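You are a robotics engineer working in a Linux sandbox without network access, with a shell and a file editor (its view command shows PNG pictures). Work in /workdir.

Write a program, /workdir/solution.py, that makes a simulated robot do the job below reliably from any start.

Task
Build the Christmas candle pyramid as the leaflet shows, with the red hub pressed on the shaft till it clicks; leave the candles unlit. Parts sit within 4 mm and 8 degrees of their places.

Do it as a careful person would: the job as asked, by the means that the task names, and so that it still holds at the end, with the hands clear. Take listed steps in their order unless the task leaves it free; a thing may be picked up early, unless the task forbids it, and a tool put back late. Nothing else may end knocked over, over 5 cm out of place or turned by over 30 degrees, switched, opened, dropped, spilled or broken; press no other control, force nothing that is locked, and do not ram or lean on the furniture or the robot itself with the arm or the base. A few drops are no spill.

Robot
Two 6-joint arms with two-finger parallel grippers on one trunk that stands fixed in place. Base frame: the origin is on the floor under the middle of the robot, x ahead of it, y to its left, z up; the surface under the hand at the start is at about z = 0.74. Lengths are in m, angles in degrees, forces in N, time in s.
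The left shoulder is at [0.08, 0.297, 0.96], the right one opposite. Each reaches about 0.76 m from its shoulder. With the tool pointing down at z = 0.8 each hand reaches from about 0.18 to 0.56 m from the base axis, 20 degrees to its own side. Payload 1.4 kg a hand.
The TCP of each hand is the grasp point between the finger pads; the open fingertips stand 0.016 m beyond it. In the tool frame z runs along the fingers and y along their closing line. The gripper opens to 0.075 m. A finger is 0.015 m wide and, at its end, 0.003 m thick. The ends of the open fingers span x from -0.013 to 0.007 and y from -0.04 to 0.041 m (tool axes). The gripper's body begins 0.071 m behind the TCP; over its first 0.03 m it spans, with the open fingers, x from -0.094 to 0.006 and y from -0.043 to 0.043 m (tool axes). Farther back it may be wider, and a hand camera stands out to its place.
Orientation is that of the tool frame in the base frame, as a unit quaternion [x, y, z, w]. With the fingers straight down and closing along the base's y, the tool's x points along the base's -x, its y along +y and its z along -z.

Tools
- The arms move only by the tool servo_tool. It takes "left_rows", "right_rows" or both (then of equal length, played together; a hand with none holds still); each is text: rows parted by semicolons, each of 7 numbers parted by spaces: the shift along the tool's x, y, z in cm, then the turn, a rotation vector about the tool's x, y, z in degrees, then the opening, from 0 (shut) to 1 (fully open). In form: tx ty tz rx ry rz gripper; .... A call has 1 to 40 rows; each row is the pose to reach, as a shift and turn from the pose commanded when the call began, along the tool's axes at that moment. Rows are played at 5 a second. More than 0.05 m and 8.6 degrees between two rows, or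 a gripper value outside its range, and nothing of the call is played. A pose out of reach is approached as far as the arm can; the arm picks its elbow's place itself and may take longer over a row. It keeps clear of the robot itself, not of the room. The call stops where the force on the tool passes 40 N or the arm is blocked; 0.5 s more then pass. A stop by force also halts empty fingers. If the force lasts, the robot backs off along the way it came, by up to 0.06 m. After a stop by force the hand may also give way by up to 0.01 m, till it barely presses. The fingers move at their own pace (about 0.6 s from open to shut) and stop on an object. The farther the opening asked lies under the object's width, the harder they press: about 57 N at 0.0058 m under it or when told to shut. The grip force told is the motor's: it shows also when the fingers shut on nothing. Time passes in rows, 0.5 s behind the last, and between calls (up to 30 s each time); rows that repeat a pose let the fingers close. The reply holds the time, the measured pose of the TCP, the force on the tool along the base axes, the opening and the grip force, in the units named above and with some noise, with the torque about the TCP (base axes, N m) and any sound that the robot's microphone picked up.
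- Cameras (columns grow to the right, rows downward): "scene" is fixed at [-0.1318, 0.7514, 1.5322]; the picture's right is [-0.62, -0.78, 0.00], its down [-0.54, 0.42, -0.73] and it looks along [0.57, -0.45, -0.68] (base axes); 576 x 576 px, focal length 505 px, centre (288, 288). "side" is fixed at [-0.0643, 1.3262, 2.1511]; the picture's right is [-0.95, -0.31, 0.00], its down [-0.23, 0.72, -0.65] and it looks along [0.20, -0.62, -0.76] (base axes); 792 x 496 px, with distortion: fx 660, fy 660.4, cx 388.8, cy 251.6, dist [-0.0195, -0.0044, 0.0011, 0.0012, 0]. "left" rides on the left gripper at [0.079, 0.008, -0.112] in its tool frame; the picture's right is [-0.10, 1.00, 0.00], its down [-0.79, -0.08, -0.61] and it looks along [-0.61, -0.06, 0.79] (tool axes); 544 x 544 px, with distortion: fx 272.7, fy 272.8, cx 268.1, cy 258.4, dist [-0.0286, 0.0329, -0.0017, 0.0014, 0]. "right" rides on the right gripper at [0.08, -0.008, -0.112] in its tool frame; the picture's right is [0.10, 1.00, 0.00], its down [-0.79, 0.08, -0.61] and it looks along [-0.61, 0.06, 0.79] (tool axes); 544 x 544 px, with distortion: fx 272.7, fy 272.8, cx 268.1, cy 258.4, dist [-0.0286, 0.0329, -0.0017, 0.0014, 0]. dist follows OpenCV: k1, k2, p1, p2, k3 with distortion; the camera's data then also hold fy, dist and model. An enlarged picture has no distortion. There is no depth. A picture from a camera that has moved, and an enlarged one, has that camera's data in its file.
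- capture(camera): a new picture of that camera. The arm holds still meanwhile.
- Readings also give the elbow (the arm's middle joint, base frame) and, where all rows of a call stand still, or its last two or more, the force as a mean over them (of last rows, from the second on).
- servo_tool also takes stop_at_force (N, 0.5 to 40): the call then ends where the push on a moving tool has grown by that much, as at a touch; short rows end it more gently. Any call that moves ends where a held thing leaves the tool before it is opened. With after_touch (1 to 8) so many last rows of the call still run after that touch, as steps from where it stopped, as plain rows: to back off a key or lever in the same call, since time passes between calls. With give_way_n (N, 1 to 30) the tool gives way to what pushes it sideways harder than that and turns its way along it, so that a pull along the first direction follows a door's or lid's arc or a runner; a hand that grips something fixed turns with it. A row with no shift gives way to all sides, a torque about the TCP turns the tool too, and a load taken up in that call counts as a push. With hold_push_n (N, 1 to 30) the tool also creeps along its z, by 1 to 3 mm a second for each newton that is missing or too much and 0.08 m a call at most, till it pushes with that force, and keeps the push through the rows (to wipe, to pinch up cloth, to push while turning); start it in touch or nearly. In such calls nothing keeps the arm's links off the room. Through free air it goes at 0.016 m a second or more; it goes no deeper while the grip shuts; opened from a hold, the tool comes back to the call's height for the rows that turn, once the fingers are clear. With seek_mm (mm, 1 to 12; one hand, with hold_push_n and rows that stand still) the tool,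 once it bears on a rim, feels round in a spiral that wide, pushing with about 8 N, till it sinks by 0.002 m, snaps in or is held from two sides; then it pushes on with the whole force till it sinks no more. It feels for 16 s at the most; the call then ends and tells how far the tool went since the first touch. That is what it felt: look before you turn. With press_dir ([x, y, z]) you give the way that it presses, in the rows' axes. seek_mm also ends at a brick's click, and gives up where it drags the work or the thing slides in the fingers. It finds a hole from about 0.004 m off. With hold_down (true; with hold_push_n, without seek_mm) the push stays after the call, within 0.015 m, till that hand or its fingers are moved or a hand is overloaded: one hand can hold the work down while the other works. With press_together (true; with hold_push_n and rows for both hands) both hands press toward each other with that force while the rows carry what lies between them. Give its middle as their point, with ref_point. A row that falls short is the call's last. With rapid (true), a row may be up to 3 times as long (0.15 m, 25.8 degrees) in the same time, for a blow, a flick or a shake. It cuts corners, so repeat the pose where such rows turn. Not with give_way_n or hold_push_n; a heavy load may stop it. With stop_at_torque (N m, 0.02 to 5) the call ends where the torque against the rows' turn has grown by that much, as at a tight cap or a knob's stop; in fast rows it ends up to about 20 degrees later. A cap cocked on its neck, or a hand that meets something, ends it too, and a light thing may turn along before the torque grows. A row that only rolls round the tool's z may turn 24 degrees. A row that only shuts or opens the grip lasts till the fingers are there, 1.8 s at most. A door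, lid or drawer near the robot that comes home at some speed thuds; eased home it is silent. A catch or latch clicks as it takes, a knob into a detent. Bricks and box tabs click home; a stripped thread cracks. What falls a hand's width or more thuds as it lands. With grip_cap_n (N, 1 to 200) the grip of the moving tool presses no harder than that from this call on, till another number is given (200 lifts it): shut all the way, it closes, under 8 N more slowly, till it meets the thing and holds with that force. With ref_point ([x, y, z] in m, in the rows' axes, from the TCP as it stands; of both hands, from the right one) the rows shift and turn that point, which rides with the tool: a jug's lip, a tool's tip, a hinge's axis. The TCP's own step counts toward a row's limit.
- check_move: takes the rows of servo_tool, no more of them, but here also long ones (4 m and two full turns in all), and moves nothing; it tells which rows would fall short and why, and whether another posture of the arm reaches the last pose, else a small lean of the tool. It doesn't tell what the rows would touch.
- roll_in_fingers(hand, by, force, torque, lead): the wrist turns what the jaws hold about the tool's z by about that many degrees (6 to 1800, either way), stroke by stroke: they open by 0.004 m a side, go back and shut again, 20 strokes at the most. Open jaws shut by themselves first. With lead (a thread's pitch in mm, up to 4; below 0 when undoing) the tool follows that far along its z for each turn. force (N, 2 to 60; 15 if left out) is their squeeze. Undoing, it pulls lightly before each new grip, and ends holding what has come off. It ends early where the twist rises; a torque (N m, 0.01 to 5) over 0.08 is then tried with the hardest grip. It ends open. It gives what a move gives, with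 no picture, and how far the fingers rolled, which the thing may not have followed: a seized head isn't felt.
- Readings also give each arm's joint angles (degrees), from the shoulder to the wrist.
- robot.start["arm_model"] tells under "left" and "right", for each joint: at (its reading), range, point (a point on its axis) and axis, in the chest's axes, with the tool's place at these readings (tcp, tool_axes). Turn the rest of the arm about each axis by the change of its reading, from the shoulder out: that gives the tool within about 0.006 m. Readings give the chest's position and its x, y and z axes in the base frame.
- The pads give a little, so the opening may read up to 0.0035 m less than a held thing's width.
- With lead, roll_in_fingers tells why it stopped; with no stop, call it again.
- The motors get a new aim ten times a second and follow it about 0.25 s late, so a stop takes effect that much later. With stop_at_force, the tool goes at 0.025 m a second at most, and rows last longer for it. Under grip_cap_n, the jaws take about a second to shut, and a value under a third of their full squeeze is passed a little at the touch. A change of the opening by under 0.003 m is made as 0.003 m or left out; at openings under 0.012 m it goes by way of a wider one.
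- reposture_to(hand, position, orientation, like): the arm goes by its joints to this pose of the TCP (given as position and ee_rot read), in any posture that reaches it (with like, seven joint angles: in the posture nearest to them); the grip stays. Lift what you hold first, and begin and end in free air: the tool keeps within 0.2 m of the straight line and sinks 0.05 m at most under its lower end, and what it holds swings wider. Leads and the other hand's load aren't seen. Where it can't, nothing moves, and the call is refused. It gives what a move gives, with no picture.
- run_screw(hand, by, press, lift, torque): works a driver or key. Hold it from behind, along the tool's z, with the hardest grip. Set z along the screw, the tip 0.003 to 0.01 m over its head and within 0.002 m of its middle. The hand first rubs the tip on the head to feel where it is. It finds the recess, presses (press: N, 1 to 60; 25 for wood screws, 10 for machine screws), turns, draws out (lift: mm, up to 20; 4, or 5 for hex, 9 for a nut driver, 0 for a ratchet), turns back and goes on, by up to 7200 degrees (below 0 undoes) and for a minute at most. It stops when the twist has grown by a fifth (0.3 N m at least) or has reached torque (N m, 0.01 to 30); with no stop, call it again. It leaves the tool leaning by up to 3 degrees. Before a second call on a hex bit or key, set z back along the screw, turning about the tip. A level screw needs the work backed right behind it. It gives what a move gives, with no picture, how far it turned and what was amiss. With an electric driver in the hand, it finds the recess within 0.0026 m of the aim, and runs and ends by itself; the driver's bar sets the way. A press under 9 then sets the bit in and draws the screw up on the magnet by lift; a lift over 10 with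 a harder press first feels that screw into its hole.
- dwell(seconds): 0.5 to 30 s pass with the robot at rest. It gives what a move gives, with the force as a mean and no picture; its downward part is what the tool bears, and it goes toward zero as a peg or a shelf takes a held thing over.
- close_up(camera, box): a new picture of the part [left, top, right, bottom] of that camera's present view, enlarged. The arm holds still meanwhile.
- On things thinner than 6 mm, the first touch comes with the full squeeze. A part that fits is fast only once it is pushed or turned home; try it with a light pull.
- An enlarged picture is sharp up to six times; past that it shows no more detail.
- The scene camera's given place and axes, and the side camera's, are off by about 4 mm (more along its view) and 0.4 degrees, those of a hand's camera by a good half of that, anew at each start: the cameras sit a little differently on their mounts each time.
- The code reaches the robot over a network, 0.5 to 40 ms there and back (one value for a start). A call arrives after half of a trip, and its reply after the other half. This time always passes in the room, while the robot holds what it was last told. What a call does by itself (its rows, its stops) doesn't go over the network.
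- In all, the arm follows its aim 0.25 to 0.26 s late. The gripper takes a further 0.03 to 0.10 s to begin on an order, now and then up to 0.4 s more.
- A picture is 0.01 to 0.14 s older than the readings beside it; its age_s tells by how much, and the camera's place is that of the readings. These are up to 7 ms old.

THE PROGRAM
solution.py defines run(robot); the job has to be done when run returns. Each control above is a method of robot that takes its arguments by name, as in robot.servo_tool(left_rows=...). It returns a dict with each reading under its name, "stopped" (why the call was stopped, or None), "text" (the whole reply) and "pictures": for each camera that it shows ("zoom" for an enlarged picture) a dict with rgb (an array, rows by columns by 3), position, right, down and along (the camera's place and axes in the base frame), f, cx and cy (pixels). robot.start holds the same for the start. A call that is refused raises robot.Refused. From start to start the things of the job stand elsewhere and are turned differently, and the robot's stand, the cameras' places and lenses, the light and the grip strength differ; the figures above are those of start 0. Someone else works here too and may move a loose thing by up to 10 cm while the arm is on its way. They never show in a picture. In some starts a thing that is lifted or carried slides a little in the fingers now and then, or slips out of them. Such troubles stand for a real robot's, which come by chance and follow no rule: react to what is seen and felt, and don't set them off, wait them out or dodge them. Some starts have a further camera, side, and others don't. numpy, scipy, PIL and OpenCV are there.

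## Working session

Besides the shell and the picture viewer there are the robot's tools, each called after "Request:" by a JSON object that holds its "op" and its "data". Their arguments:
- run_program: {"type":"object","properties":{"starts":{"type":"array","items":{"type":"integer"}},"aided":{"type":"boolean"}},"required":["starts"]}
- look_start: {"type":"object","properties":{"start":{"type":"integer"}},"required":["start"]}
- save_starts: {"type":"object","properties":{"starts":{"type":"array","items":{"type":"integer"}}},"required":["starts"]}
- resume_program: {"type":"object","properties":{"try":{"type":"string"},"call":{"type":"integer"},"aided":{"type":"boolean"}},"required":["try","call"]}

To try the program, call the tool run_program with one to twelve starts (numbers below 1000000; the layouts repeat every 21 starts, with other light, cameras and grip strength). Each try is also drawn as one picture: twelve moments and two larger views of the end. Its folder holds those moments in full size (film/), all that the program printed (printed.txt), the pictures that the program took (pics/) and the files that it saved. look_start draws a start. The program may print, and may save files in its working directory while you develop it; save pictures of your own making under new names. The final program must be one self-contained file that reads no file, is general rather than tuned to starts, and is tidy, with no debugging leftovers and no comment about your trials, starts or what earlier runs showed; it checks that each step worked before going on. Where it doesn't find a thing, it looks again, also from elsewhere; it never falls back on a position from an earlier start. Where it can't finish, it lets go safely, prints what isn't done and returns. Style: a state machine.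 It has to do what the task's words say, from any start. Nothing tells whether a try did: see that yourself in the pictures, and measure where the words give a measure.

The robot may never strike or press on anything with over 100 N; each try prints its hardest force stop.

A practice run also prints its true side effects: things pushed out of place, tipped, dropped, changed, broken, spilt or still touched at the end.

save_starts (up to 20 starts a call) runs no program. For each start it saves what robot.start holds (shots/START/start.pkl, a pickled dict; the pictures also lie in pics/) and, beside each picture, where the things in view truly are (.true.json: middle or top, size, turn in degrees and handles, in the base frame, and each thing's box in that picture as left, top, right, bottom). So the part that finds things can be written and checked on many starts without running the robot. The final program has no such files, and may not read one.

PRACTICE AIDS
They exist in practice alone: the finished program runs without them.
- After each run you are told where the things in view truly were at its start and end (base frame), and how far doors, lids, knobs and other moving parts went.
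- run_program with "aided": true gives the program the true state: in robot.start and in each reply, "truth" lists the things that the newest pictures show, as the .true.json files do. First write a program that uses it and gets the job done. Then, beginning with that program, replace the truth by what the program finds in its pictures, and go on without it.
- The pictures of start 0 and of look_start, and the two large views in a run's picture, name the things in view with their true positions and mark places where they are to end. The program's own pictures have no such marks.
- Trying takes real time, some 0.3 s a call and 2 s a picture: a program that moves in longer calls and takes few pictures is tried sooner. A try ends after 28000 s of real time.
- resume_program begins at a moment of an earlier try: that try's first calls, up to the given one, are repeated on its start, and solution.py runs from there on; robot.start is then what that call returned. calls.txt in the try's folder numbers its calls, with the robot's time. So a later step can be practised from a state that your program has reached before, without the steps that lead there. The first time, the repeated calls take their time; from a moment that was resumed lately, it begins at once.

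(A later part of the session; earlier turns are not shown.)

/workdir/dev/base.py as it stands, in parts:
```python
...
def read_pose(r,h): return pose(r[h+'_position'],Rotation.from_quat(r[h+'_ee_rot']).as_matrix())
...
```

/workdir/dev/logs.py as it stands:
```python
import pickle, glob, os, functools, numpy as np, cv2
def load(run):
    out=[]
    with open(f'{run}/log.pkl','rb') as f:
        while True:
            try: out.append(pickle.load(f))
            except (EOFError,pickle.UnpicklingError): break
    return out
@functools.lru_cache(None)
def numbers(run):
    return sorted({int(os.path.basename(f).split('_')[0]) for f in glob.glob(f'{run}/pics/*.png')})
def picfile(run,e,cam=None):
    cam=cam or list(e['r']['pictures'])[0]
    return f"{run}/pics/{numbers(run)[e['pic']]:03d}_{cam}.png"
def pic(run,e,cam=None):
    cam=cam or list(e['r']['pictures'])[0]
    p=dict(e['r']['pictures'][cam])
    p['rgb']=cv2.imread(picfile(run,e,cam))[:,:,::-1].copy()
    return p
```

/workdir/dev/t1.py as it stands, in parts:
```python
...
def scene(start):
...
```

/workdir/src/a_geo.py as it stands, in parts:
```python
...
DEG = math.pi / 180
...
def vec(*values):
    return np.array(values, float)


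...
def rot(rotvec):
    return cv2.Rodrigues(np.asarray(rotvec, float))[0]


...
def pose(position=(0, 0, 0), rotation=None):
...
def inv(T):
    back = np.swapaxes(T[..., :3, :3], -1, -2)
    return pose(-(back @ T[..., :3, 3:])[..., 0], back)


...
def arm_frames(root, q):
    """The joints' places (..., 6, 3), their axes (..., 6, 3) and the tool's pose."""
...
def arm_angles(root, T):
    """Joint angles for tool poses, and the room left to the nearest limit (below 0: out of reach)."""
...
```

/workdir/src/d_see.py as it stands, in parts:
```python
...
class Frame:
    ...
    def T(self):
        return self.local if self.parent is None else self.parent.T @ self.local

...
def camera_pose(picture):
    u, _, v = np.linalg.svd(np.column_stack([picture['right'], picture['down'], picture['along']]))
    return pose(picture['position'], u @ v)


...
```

```bash
cd /workdir; cut -c1-130 runs/015*/dev.txt | head -100
```

```text
look 1 l tray 0.75/409 hand  -0.2  -0.1  -0.1   0.0  -0.0   0.0
look 2 l tray 0.70/855 hand   1.5   1.1  -3.6   0.1   0.3   0.3
look 3 l tray 0.65/749 hand   1.6   2.1   0.4   0.1   0.2  -0.3
look 4 l tray 0.74/825 hand   0.5   0.1  -1.1  -0.4   0.1   0.2
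look 5 l tray 0.74/902 hand   0.5  -1.5  -0.0  -0.2   0.2  -0.1
look 6 l tray 0.71/842 hand   0.7   0.1  -0.8   0.1  -0.1   0.1
look 7 l tray 0.79/705 hand   0.5  -0.2   2.2  -0.3  -0.0   0.0
look 8 r tray 0.77/446 hand   0.0   0.1   0.0  -0.0   0.0  -0.0
look 9 r tray 0.77/757 hand   2.4  -1.4   1.2  -0.9  -0.7  -0.4
look 10 r tray 0.70/841 hand   0.6   2.2   0.9  -0.2   0.2   0.0
look 11 r tray 0.79/752 hand   0.3  -0.8  -4.0   0.4   0.5   0.4
look 12 r tray 0.83/573 hand  -0.5  -1.9  -3.4  -0.3  -0.3  -0.1
===== turntable call 36
plan turntable right tilt 75 (np.int64(1), np.int64(1)) [13. 13.]
look 13 r tray 1.00/54 hand  -2.1  -0.8  -1.7   0.3   0.5  -0.4
     turntable 0.36/377  -1.6   1.5  -0.6   2.8   0.3  -0.3 | sd   1.3   1.3   0.5   0.2   0.3   1.6
look 14 r tray 1.00/47 hand  -0.1  -1.0   0.5   0.1  -0.1  -0.2
     turntable 0.40/311  -0.5   0.6  -0.3   1.0   0.4   0.1 | sd   0.7   0.8   0.4   0.2   0.5   3.0
   grasp miss [-1.49  0.01 -1.69]
   width 7.0 [-2.59 -1.25  1.94]
look 15 r tray 0.00/0 hand   0.0   0.0   0.0   0.0   0.0   0.0
     turntable 0.85/303  -2.9  -5.1   0.4   0.5  -1.0  -1.6 | sd   0.4   0.1   0.8   1.9   0.5   0.5
   width 7.0 [-0.45 -0.42 -2.89]
look 16 r tray 0.81/137 hand  -1.3  -0.1  -1.2   0.2  -0.0  -0.1
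     turntable 0.97/500  -0.5   0.2   1.8   0.1   0.9  -0.1 | sd   0.1   0.0   0.4   1.9   0.2   0.5
     base      0.00/0     0.0   0.0   0.0   0.0   0.0   0.0 | sd   1.0   1.0   0.3   0.2   0.2   0.7
   settle miss [-0.01 -0.23 -0.08 -0.35 -0.54 -0.09] [ 1.11 -0.71  4.53]
look 17 r tray 0.23/71 hand   0.2   1.3   1.0  -0.1   0.0   0.2
     turntable 0.97/346   0.1   0.0  -1.0  -0.0  -0.2   0.0 | sd   0.1   0.0   0.4   0.7   0.2   0.2
     base      0.27/15   -0.3  -0.3  -0.1  -0.1   0.0   0.0 | sd   0.5   0.5   0.1   0.1   0.1   0.3
   hover err [  2.05  -0.77 -11.53] [ 0.46 -0.28 -0.61]
   settle miss [-0.08 -0.28  0.54 -1.05  0.17  0.04] [0.95 0.25 2.54]
look 18 r tray 0.93/59 hand   0.7  -0.1   1.6   0.1  -0.2  -0.1
     turntable 0.95/346   0.1   0.0  -0.9  -0.0  -0.2   0.0 | sd   0.1   0.1   0.4   0.7   0.2   0.2
     base      0.00/0     0.0   0.0   0.0   0.0  -0.0  -0.0 | sd   0.5   0.5   0.2   0.1   0.1   0.4
   hover err [  0.71   1.64 -14.54] [ 0.49 -0.1   0.28]
   settle miss [ 0.    0.82 -1.62  0.38 -0.11  0.48] [2.25 1.7  1.34]
look 19 r tray 0.85/55 hand   0.1   0.1   0.7   0.1  -0.1  -0.0
     turntable 0.95/345  -0.0  -0.0  -0.4  -0.0   0.0   0.0 | sd   0.1   0.1   0.4   0.7   0.2   0.2
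     base      0.00/0     0.0   0.0   0.0   0.0   0.0   0.0 | sd   0.5   0.5   0.2   0.1   0.1   0.4
   hover err [  1.61   0.49 -14.67] [-0.27 -0.27  0.06]
   settle miss [ 0.02  0.11 -0.11 -0.17 -0.1   0.04] [0.29 0.27 0.16]
look 20 r tray 0.91/56 hand  -0.1   0.1   0.2  -0.1  -0.0   0.1
     turntable 0.96/346   0.0   0.0  -0.4  -0.0  -0.1   0.0 | sd   0.1   0.1   0.4   0.7   0.2   0.2
     base      0.00/0     0.0   0.0   0.0   0.0   0.0   0.0 | sd   0.5   0.5   0.2   0.1   0.1   0.4
   hover err [  0.2    0.68 -15.09] [ 0.27 -0.09 -0.12]
   down [-8.67 -9.48  2.89] [0.15 0.14 0.13 0.36 0.38 0.16]
look 21 r tray 0.97/99 hand  -1.1   1.6   0.5   0.3  -0.1   0.2
     turntable 0.80/504  -1.2   0.1  -0.7  -0.0   0.4   0.0 | sd   0.2   0.1   0.5   1.0   0.3   0.3
     base      0.99/219   0.4  -0.1   0.1  -0.0  -0.1  -0.1 | sd   0.4   0.4   0.1   0.1   0.1   0.2
   seated err [-3.2  -2.08 -3.32] [-0.81  0.12  0.35]
```

```bash
cd /workdir; cat > dev/lk.py <<'E'
import sys,cv2,glob,numpy as np
run=glob.glob(f'/workdir/runs/{sys.argv[1]}*')[0] if sys.argv[1][0].isdigit() else sys.argv[1]; size=int(sys.argv[2]); cols=int(sys.argv[3]); ims=[]
for a in sys.argv[4:]:
    if a[0]=='p':
        ims.append(cv2.imread(glob.glob(f'{run}/pics/{int(a[1:]):03d}_*.png')[0])); continue
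    k,*w=a.split('.'); im=cv2.imread(f'{run}/look{int(k):03d}.jpg'); n=im.shape[1]//im.shape[0]
    for i in (map(int,w) if w else range(n)):
        t=im[:,i*im.shape[0]:(i+1)*im.shape[0]].copy(); cv2.putText(t,f'{k}.{i}',(4,20),0,.7,(0,255,255),2); ims.append(t)
ims=[cv2.resize(i,(size,size),interpolation=cv2.INTER_AREA) for i in ims]; ims+=[ims[0]*0]*(-len(ims)%cols)
cv2.imwrite('/workdir/tmp/a.png',np.vstack([np.hstack(ims[k:k+cols]) for k in range(0,len(ims),cols)]))
E
python3 dev/lk.py 015 400 4 13 15 16 17 21; ls runs/015*/pics | tail -32 | tr '\n' ' '
```

```text
056_right.json 056_right.png 057_zoom.json 057_zoom.png 058_zoom.json 058_zoom.png 059_zoom.json 059_zoom.png 061_zoom.json 061_zoom.png 063_right.json 063_right.png 064_zoom.json 064_zoom.png 067_right.json 067_right.png 068_zoom.json 068_zoom.png 070_right.json 070_right.png 071_zoom.json 071_zoom.png 074_right.json 074_right.png 075_zoom.json 075_zoom.png 077_right.json 077_right.png 078_zoom.json 078_zoom.png 079_zoom.json 079_zoom.png 
```

View /workdir/tmp/a.png

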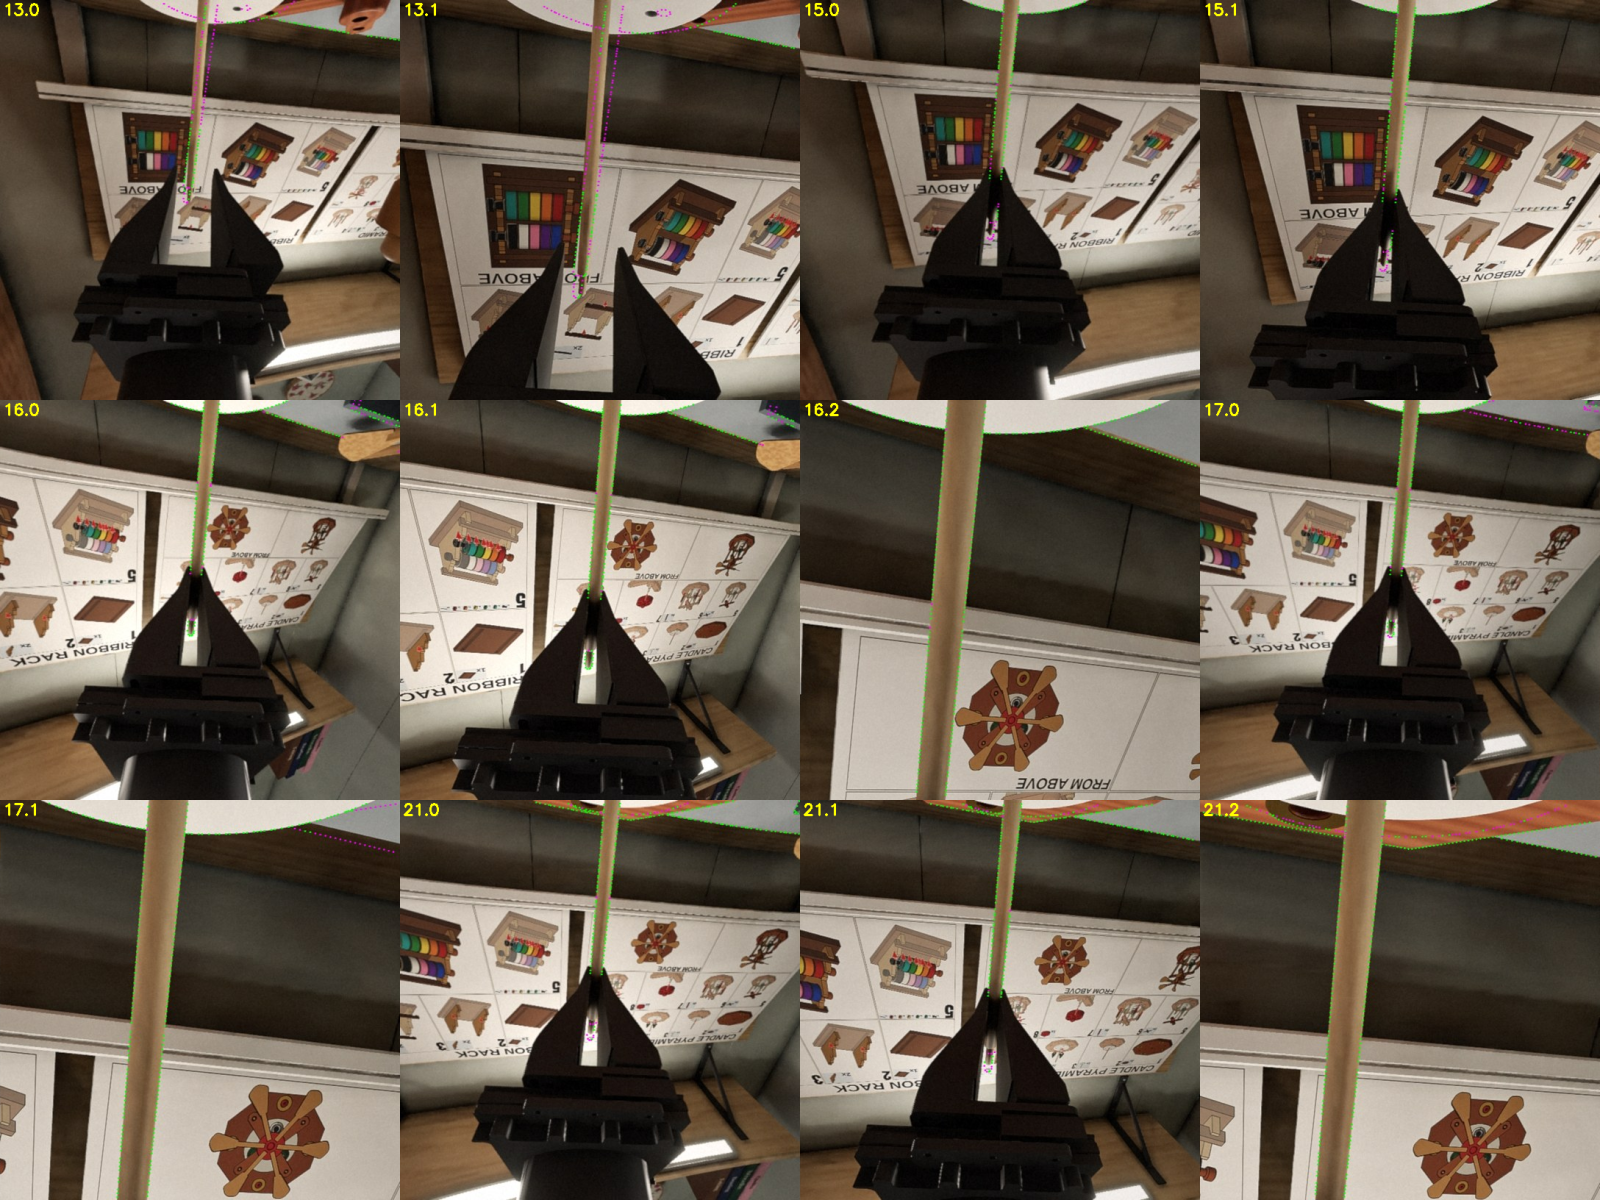

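View /workdir/start0/pics/000_scene.png

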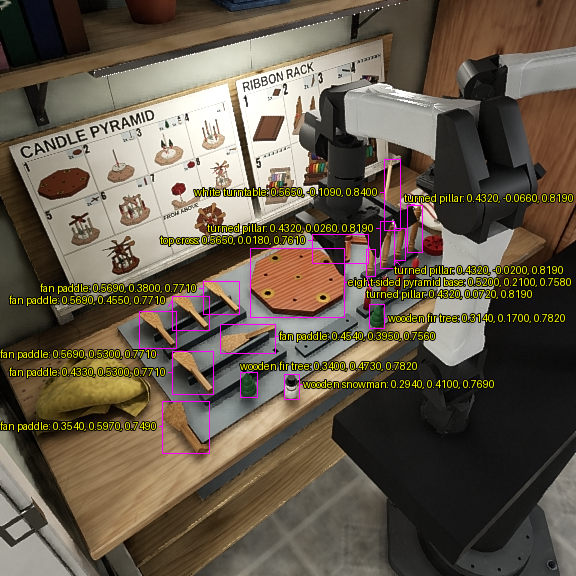

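```bash
cd /workdir; ls start0 start0/pics pics runs/015*/film; python3 - <<'E'
import json,glob
d=json.load(open(glob.glob('shots/19/pics/*scene.true.json')[0]))
print({k:(v if k!='things' else v[:2]) for k,v in d.items()})
E
python3 - <<'E'
import cv2
a=cv2.imread('/workdir/runs/015_start6/film.png')[600:]
cv2.imwrite('/workdir/tmp/a.png',a)
E
```

```text
pics:

runs/015_start6/film:
00_0s.png
01_7s.png
02_14s.png
03_22s.png
04_28s.png
05_35s.png
06_41s.png
07_46s.png
08_51s.png
09_56s.png
10_62s.png
11_64s.png

start0:
pics

start0/pics:
000_left.json
000_left.png
000_right.json
000_right.png
000_scene.json
000_scene.png
000_side.json
000_side.png
{'time_s': 0.0, 'things': [{'name': 'eight-sided pyramid base', 'centre': [0.601, 0.089, 0.758], 'size': [0.206, 0.206, 0.018], 'yaw': -3.0, 'tilt': 0, 'foot_top_z': [0.749, 0.767], 'box': [220, 267, 336, 343]}, {'name': 'white turntable', 'centre': [0.609, -0.259, 0.84], 'size': [0.112, 0.112, 0.18], 'yaw': -91.0, 'tilt': 0, 'foot_top_z': [0.75, 0.93], 'box': [349, 163, 382, 237]}]}
```

```bash
cd /workdir; python3 dev/lk.py 015 500 2 p59 p61; cat > dev/t11.py <<'E'
exec(open('/workdir/dev/base.py').read())
import glob
for run in sys.argv[1:]:
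  L=load(glob.glob(f'/workdir/runs/{run}*')[0])
  for side in('left','right'):
    root=vec(.06,.3 if side=='left' else -.3,.96); cmd=read_pose(L[0]['r'],side); E=[];Tq=[]
    for e in L[1:]:
        if e['name']=='servo_tool' and side+'_rows' in e['kw']:
            row=vec(*map(float,e['kw'][side+'_rows'].split(';')[-1].split())); r=e['r']; T=read_pose(r,side)
            cmd=T if r['stopped'] else cmd@pose(row[:3]/100,rot(row[3:6]*DEG))
            q=arm_angles(root,T)[0]; qc,room=arm_angles(root,cmd)
            if r['stopped'] or room<0.02: continue
            P,A,_=arm_frames(root,q)
            tau=(A*(np.cross(T[:3,3]-P,r[side+'_contact_force'])+r[side+'_wrist_torque'])).sum(1)
            E.append(qc-q); Tq.append(tau)
    if len(E)<8: continue
    E=np.array(E);Tq=np.array(Tq)
    print(run,side,len(E))
    for j in range(6):
        k,b=np.polyfit(E[:,j],Tq[:,j],1); print('  j',j,'k %.1f b %.2f res %.2f'%(k,b,np.std(Tq[:,j]-k*E[:,j]-b)),'err deg pct',np.percentile(E[:,j]/DEG,[5,25,50,75,95]),'tau',np.percentile(Tq[:,j],[5,95]))
E
python3 dev/t11.py 008_start9 012
```

```text
008_start9 left 112
  j 0 k -13.5 b -0.00 res 0.27 err deg pct [-0.19 -0.1  -0.06 -0.    0.13] tau [-0.42  0.47]
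  j 1 k 34.3 b 0.05 res 0.67 err deg pct [-0.26  0.03  0.17  0.31  0.54] tau [-0.83  1.22]
  j 2 k -2.3 b 0.32 res 1.53 err deg pct [-0.71 -0.4  -0.22 -0.    0.44] tau [-1.91  2.4 ]
  j 3 k -7.5 b 0.25 res 1.22 err deg pct [-0.42 -0.12  0.    0.21  0.51] tau [-1.6   1.97]
  j 4 k -2.6 b 0.01 res 0.09 err deg pct [-0.41 -0.03  0.13  0.19  0.34] tau [-0.15  0.17]
  j 5 k -9.1 b 0.00 res 0.11 err deg pct [-0.47 -0.15  0.21  0.29  0.5 ] tau [-0.19  0.21]
008_start9 right 110
  j 0 k -12.0 b 0.06 res 0.22 err deg pct [-0.16 -0.03  0.03  0.1   0.22] tau [-0.27  0.36]
  j 1 k 22.0 b 0.24 res 0.55 err deg pct [-0.43 -0.22 -0.1   0.04  0.27] tau [-0.63  0.98]
  j 2 k -15.3 b 0.44 res 1.34 err deg pct [-0.33 -0.11  0.06  0.31  0.65] tau [-1.62  2.4 ]
  j 3 k -5.1 b 0.30 res 1.04 err deg pct [-0.54 -0.21  0.02  0.16  0.32] tau [-1.32  1.86]
  j 4 k -6.5 b 0.01 res 0.10 err deg pct [-0.39 -0.27 -0.21  0.02  0.34] tau [-0.15  0.19]
  j 5 k -1.9 b -0.00 res 0.11 err deg pct [-0.4  -0.14  0.12  0.29  0.43] tau [-0.18  0.19]
012 left 10
  j 0 k -12.7 b -0.14 res 0.27 err deg pct [-0.26 -0.16 -0.07  0.01  0.19] tau [-0.56  0.14]
  j 1 k -63.8 b 0.08 res 0.32 err deg pct [-0.17 -0.06  0.04  0.32  0.78] tau [-0.74  0.63]
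  j 2 k 48.3 b 0.15 res 0.89 err deg pct [-1.24 -0.71 -0.29 -0.    0.24] tau [-1.24  1.64]
  j 3 k -30.6 b 0.07 res 0.62 err deg pct [-0.35  0.04  0.25  0.55  0.95] tau [-0.97  1.03]
  j 4 k 2.4 b -0.04 res 0.12 err deg pct [-0.12  0.1   0.26  0.46  0.66] tau [-0.2   0.15]
  j 5 k -7.2 b -0.00 res 0.11 err deg pct [-0.55 -0.05  0.12  0.27  0.67] tau [-0.17  0.19]
012 right 26
  j 0 k -218.3 b -0.35 res 0.68 err deg pct [-0.18 -0.08  0.03  0.1   0.29] tau [-2.6   0.14]
  j 1 k -99.9 b -0.35 res 1.30 err deg pct [-0.37 -0.06  0.11  0.34  0.77] tau [-3.95  1.04]
  j 2 k -67.9 b -0.70 res 1.51 err deg pct [-1.09 -0.4  -0.17  0.2   0.71] tau [-3.73  1.66]
  j 3 k -15.9 b 0.04 res 0.82 err deg pct [-0.55 -0.05  0.39  1.    5.7 ] tau [-1.81  1.03]
  j 4 k -5.7 b -0.10 res 0.18 err deg pct [-0.2  -0.03  0.18  0.37  0.67] tau [-0.43  0.07]
  j 5 k -12.3 b 0.08 res 0.10 err deg pct [-1.23 -0.04  0.18  0.27  0.42] tau [-0.09  0.46]
```

View /workdir/tmp/a.png

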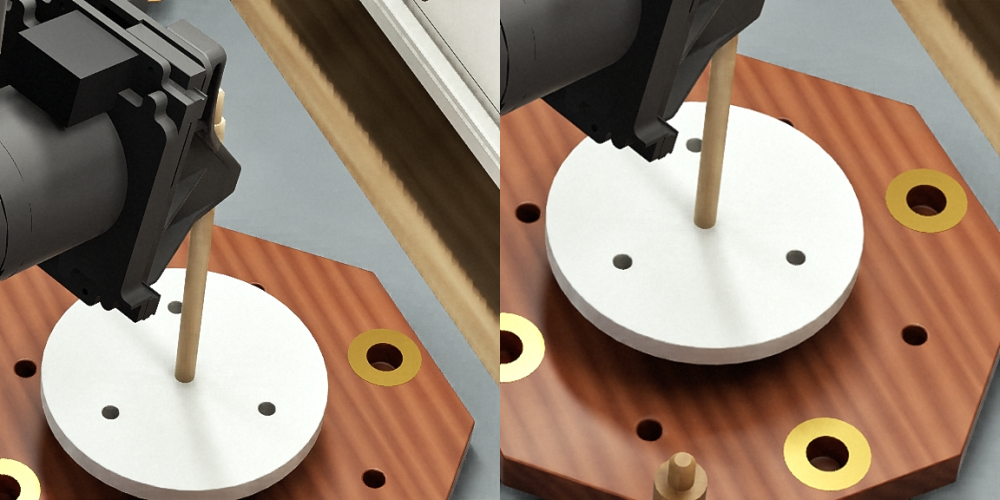

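```bash
cd /workdir; cat > dev/t12.py <<'E'
exec(open('/workdir/dev/base.py').read())
import glob
L=load('runs/008_start9'); on=None; rows=[]
for e in L[1:]:
    if e['name']=='note':
        if e['tag']=='fine': on=e['kw']['h']
        if e['tag']=='end': break
        if e['tag']=='cmd': cmd=e['kw']['T']
    elif on and e['name']=='close_up':
        root=vec(.06,.3,.96); st=L[0]['r']; mount=inv(read_pose(st,on))@camera_pose(st['pictures'][on])
        T=camera_pose(e['r']['pictures']['zoom'])@inv(mount)
        rows.append(np.r_[arm_angles(root,cmd)[0],arm_angles(root,last)[0],arm_angles(root,T)[0]]/DEG)
    elif e['name']=='servo_tool' and on: last=read_pose(e['r'],on)
R=np.array(rows); R0=np.tile(R[0,:6],3); R=R-R0
for r in R[:34]: print(' | '.join('%5.2f %5.2f %5.2f'%(r[j],r[6+j],r[12+j]) for j in range(5)))
E
python3 dev/t12.py
```

```text
 0.00  0.21  0.17 |  0.00 -0.31 -0.17 |  0.00  0.22 -0.04 |  0.00  0.19  0.35 |  0.00 -0.25 -0.17
 0.05  0.16  0.13 |  0.24 -0.31 -0.05 | -0.41  0.10 -0.34 |  0.16 -0.03  0.32 | -0.01 -0.15 -0.16
 0.11  0.21  0.19 |  0.49 -0.19  0.02 | -0.82  0.01 -0.33 |  0.33  0.06  0.31 | -0.03 -0.19 -0.17
 0.16  0.33  0.29 |  0.74  0.26  0.35 | -1.23 -0.79 -0.95 |  0.49  0.40  0.43 | -0.04 -0.21 -0.18
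 0.22  0.31  0.29 |  0.99  0.25  0.35 | -1.65 -0.85 -1.02 |  0.66  0.36  0.42 | -0.05 -0.18 -0.17
 0.27  0.37  0.38 |  1.24  0.70  0.80 | -2.07 -1.49 -1.58 |  0.83  0.43  0.47 | -0.07 -0.15 -0.17
 0.33  0.36  0.36 |  1.49  0.89  1.05 | -2.49 -1.67 -1.90 |  1.00  0.42  0.56 | -0.08 -0.15 -0.15
 0.27  0.30  0.31 |  1.24  0.90  1.03 | -2.07 -1.68 -1.87 |  0.83  0.43  0.55 | -0.07 -0.15 -0.15
 0.22  0.35  0.33 |  0.99  0.97  0.98 | -1.65 -1.71 -1.67 |  0.66  0.60  0.54 | -0.05 -0.21 -0.17
 0.16  0.19  0.16 |  0.74  0.62  0.87 | -1.23 -0.83 -1.29 |  0.49  0.19  0.53 | -0.04 -0.22 -0.15
 0.11  0.21  0.16 |  0.49  0.75  0.88 | -0.82 -1.05 -1.29 |  0.33  0.39  0.54 | -0.03 -0.25 -0.15
 0.05  0.18  0.17 |  0.24  0.29  0.43 | -0.41 -0.16 -0.46 |  0.16  0.22  0.41 | -0.01 -0.20 -0.15
 0.00  0.08  0.09 |  0.00  0.11  0.18 |  0.00  0.02 -0.08 |  0.00  0.21  0.29 |  0.00 -0.18 -0.16
-0.05  0.05  0.04 | -0.24 -0.19 -0.07 |  0.40  0.42  0.23 | -0.16  0.11  0.23 |  0.01 -0.17 -0.15
-0.11  0.02  0.02 | -0.48 -0.47 -0.36 |  0.80  0.75  0.52 | -0.32 -0.07  0.10 |  0.03 -0.24 -0.16
 0.00  0.09  0.09 |  0.00 -0.38 -0.22 |  0.00  0.25 -0.01 |  0.00  0.00  0.16 |  0.00 -0.16 -0.16
 0.00  0.08  0.09 |  0.00 -0.50 -0.22 |  0.00  0.47 -0.00 |  0.00 -0.20  0.15 |  0.00 -0.13 -0.15
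 0.11  0.24  0.22 | -0.12 -0.34 -0.22 |  0.20  0.22  0.00 | -0.08 -0.01  0.13 | -0.03 -0.17 -0.16
 0.23  0.24  0.22 | -0.24 -0.34 -0.21 |  0.39  0.22 -0.00 | -0.16 -0.01  0.13 | -0.06 -0.17 -0.15
 0.34  0.34  0.36 | -0.35 -0.51 -0.36 |  0.59  0.88  0.66 | -0.24 -0.25 -0.09 | -0.08 -0.13 -0.19
 0.45  0.51  0.52 | -0.47 -0.56 -0.38 |  0.78  1.16  0.83 | -0.32 -0.37 -0.14 | -0.11 -0.19 -0.18
 0.57  0.61  0.58 | -0.59 -0.61 -0.58 |  0.98  1.32  1.29 | -0.39 -0.36 -0.37 | -0.14 -0.25 -0.19
 0.68  0.61  0.58 | -0.70 -0.61 -0.58 |  1.17  1.32  1.28 | -0.47 -0.36 -0.36 | -0.17 -0.25 -0.18
 0.57  0.56  0.54 | -0.59 -0.64 -0.51 |  0.98  1.25  1.01 | -0.39 -0.38 -0.25 | -0.14 -0.21 -0.16
 0.45  0.40  0.44 | -0.47 -0.66 -0.55 |  0.78  1.22  1.09 | -0.32 -0.32 -0.29 | -0.11 -0.17 -0.17
 0.34  0.39  0.39 | -0.35 -0.61 -0.48 |  0.59  1.12  0.93 | -0.24 -0.38 -0.32 | -0.08 -0.14 -0.18
 0.23  0.25  0.27 | -0.24 -0.61 -0.49 |  0.39  0.80  0.58 | -0.16 -0.43 -0.28 | -0.06 -0.15 -0.16
 0.11  0.18  0.19 | -0.12 -0.39 -0.31 |  0.20  0.44  0.37 | -0.08 -0.29 -0.28 | -0.03 -0.14 -0.16
 0.00  0.18  0.18 |  0.00 -0.39 -0.29 |  0.00  0.41  0.30 |  0.00 -0.26 -0.24 |  0.00 -0.14 -0.16
-0.11  0.02  0.02 |  0.12 -0.29 -0.05 | -0.20  0.21 -0.20 |  0.08 -0.29 -0.03 |  0.03 -0.20 -0.16
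-0.22 -0.06 -0.02 |  0.24 -0.15 -0.07 | -0.40  0.12 -0.04 |  0.16 -0.09 -0.06 |  0.06 -0.14 -0.15
 0.00  0.06  0.07 |  0.00 -0.16 -0.17 |  0.00  0.25  0.26 |  0.00 -0.10 -0.15 |  0.00 -0.18 -0.15
 0.00  0.06  0.07 |  0.00 -0.16 -0.17 |  0.00  0.25  0.25 |  0.00 -0.10 -0.14 |  0.00 -0.18 -0.15
 0.00  0.05  0.06 | -0.01 -0.24 -0.17 | -0.21  0.20  0.13 |  0.22 -0.09 -0.05 |  0.00 -0.15 -0.14
```

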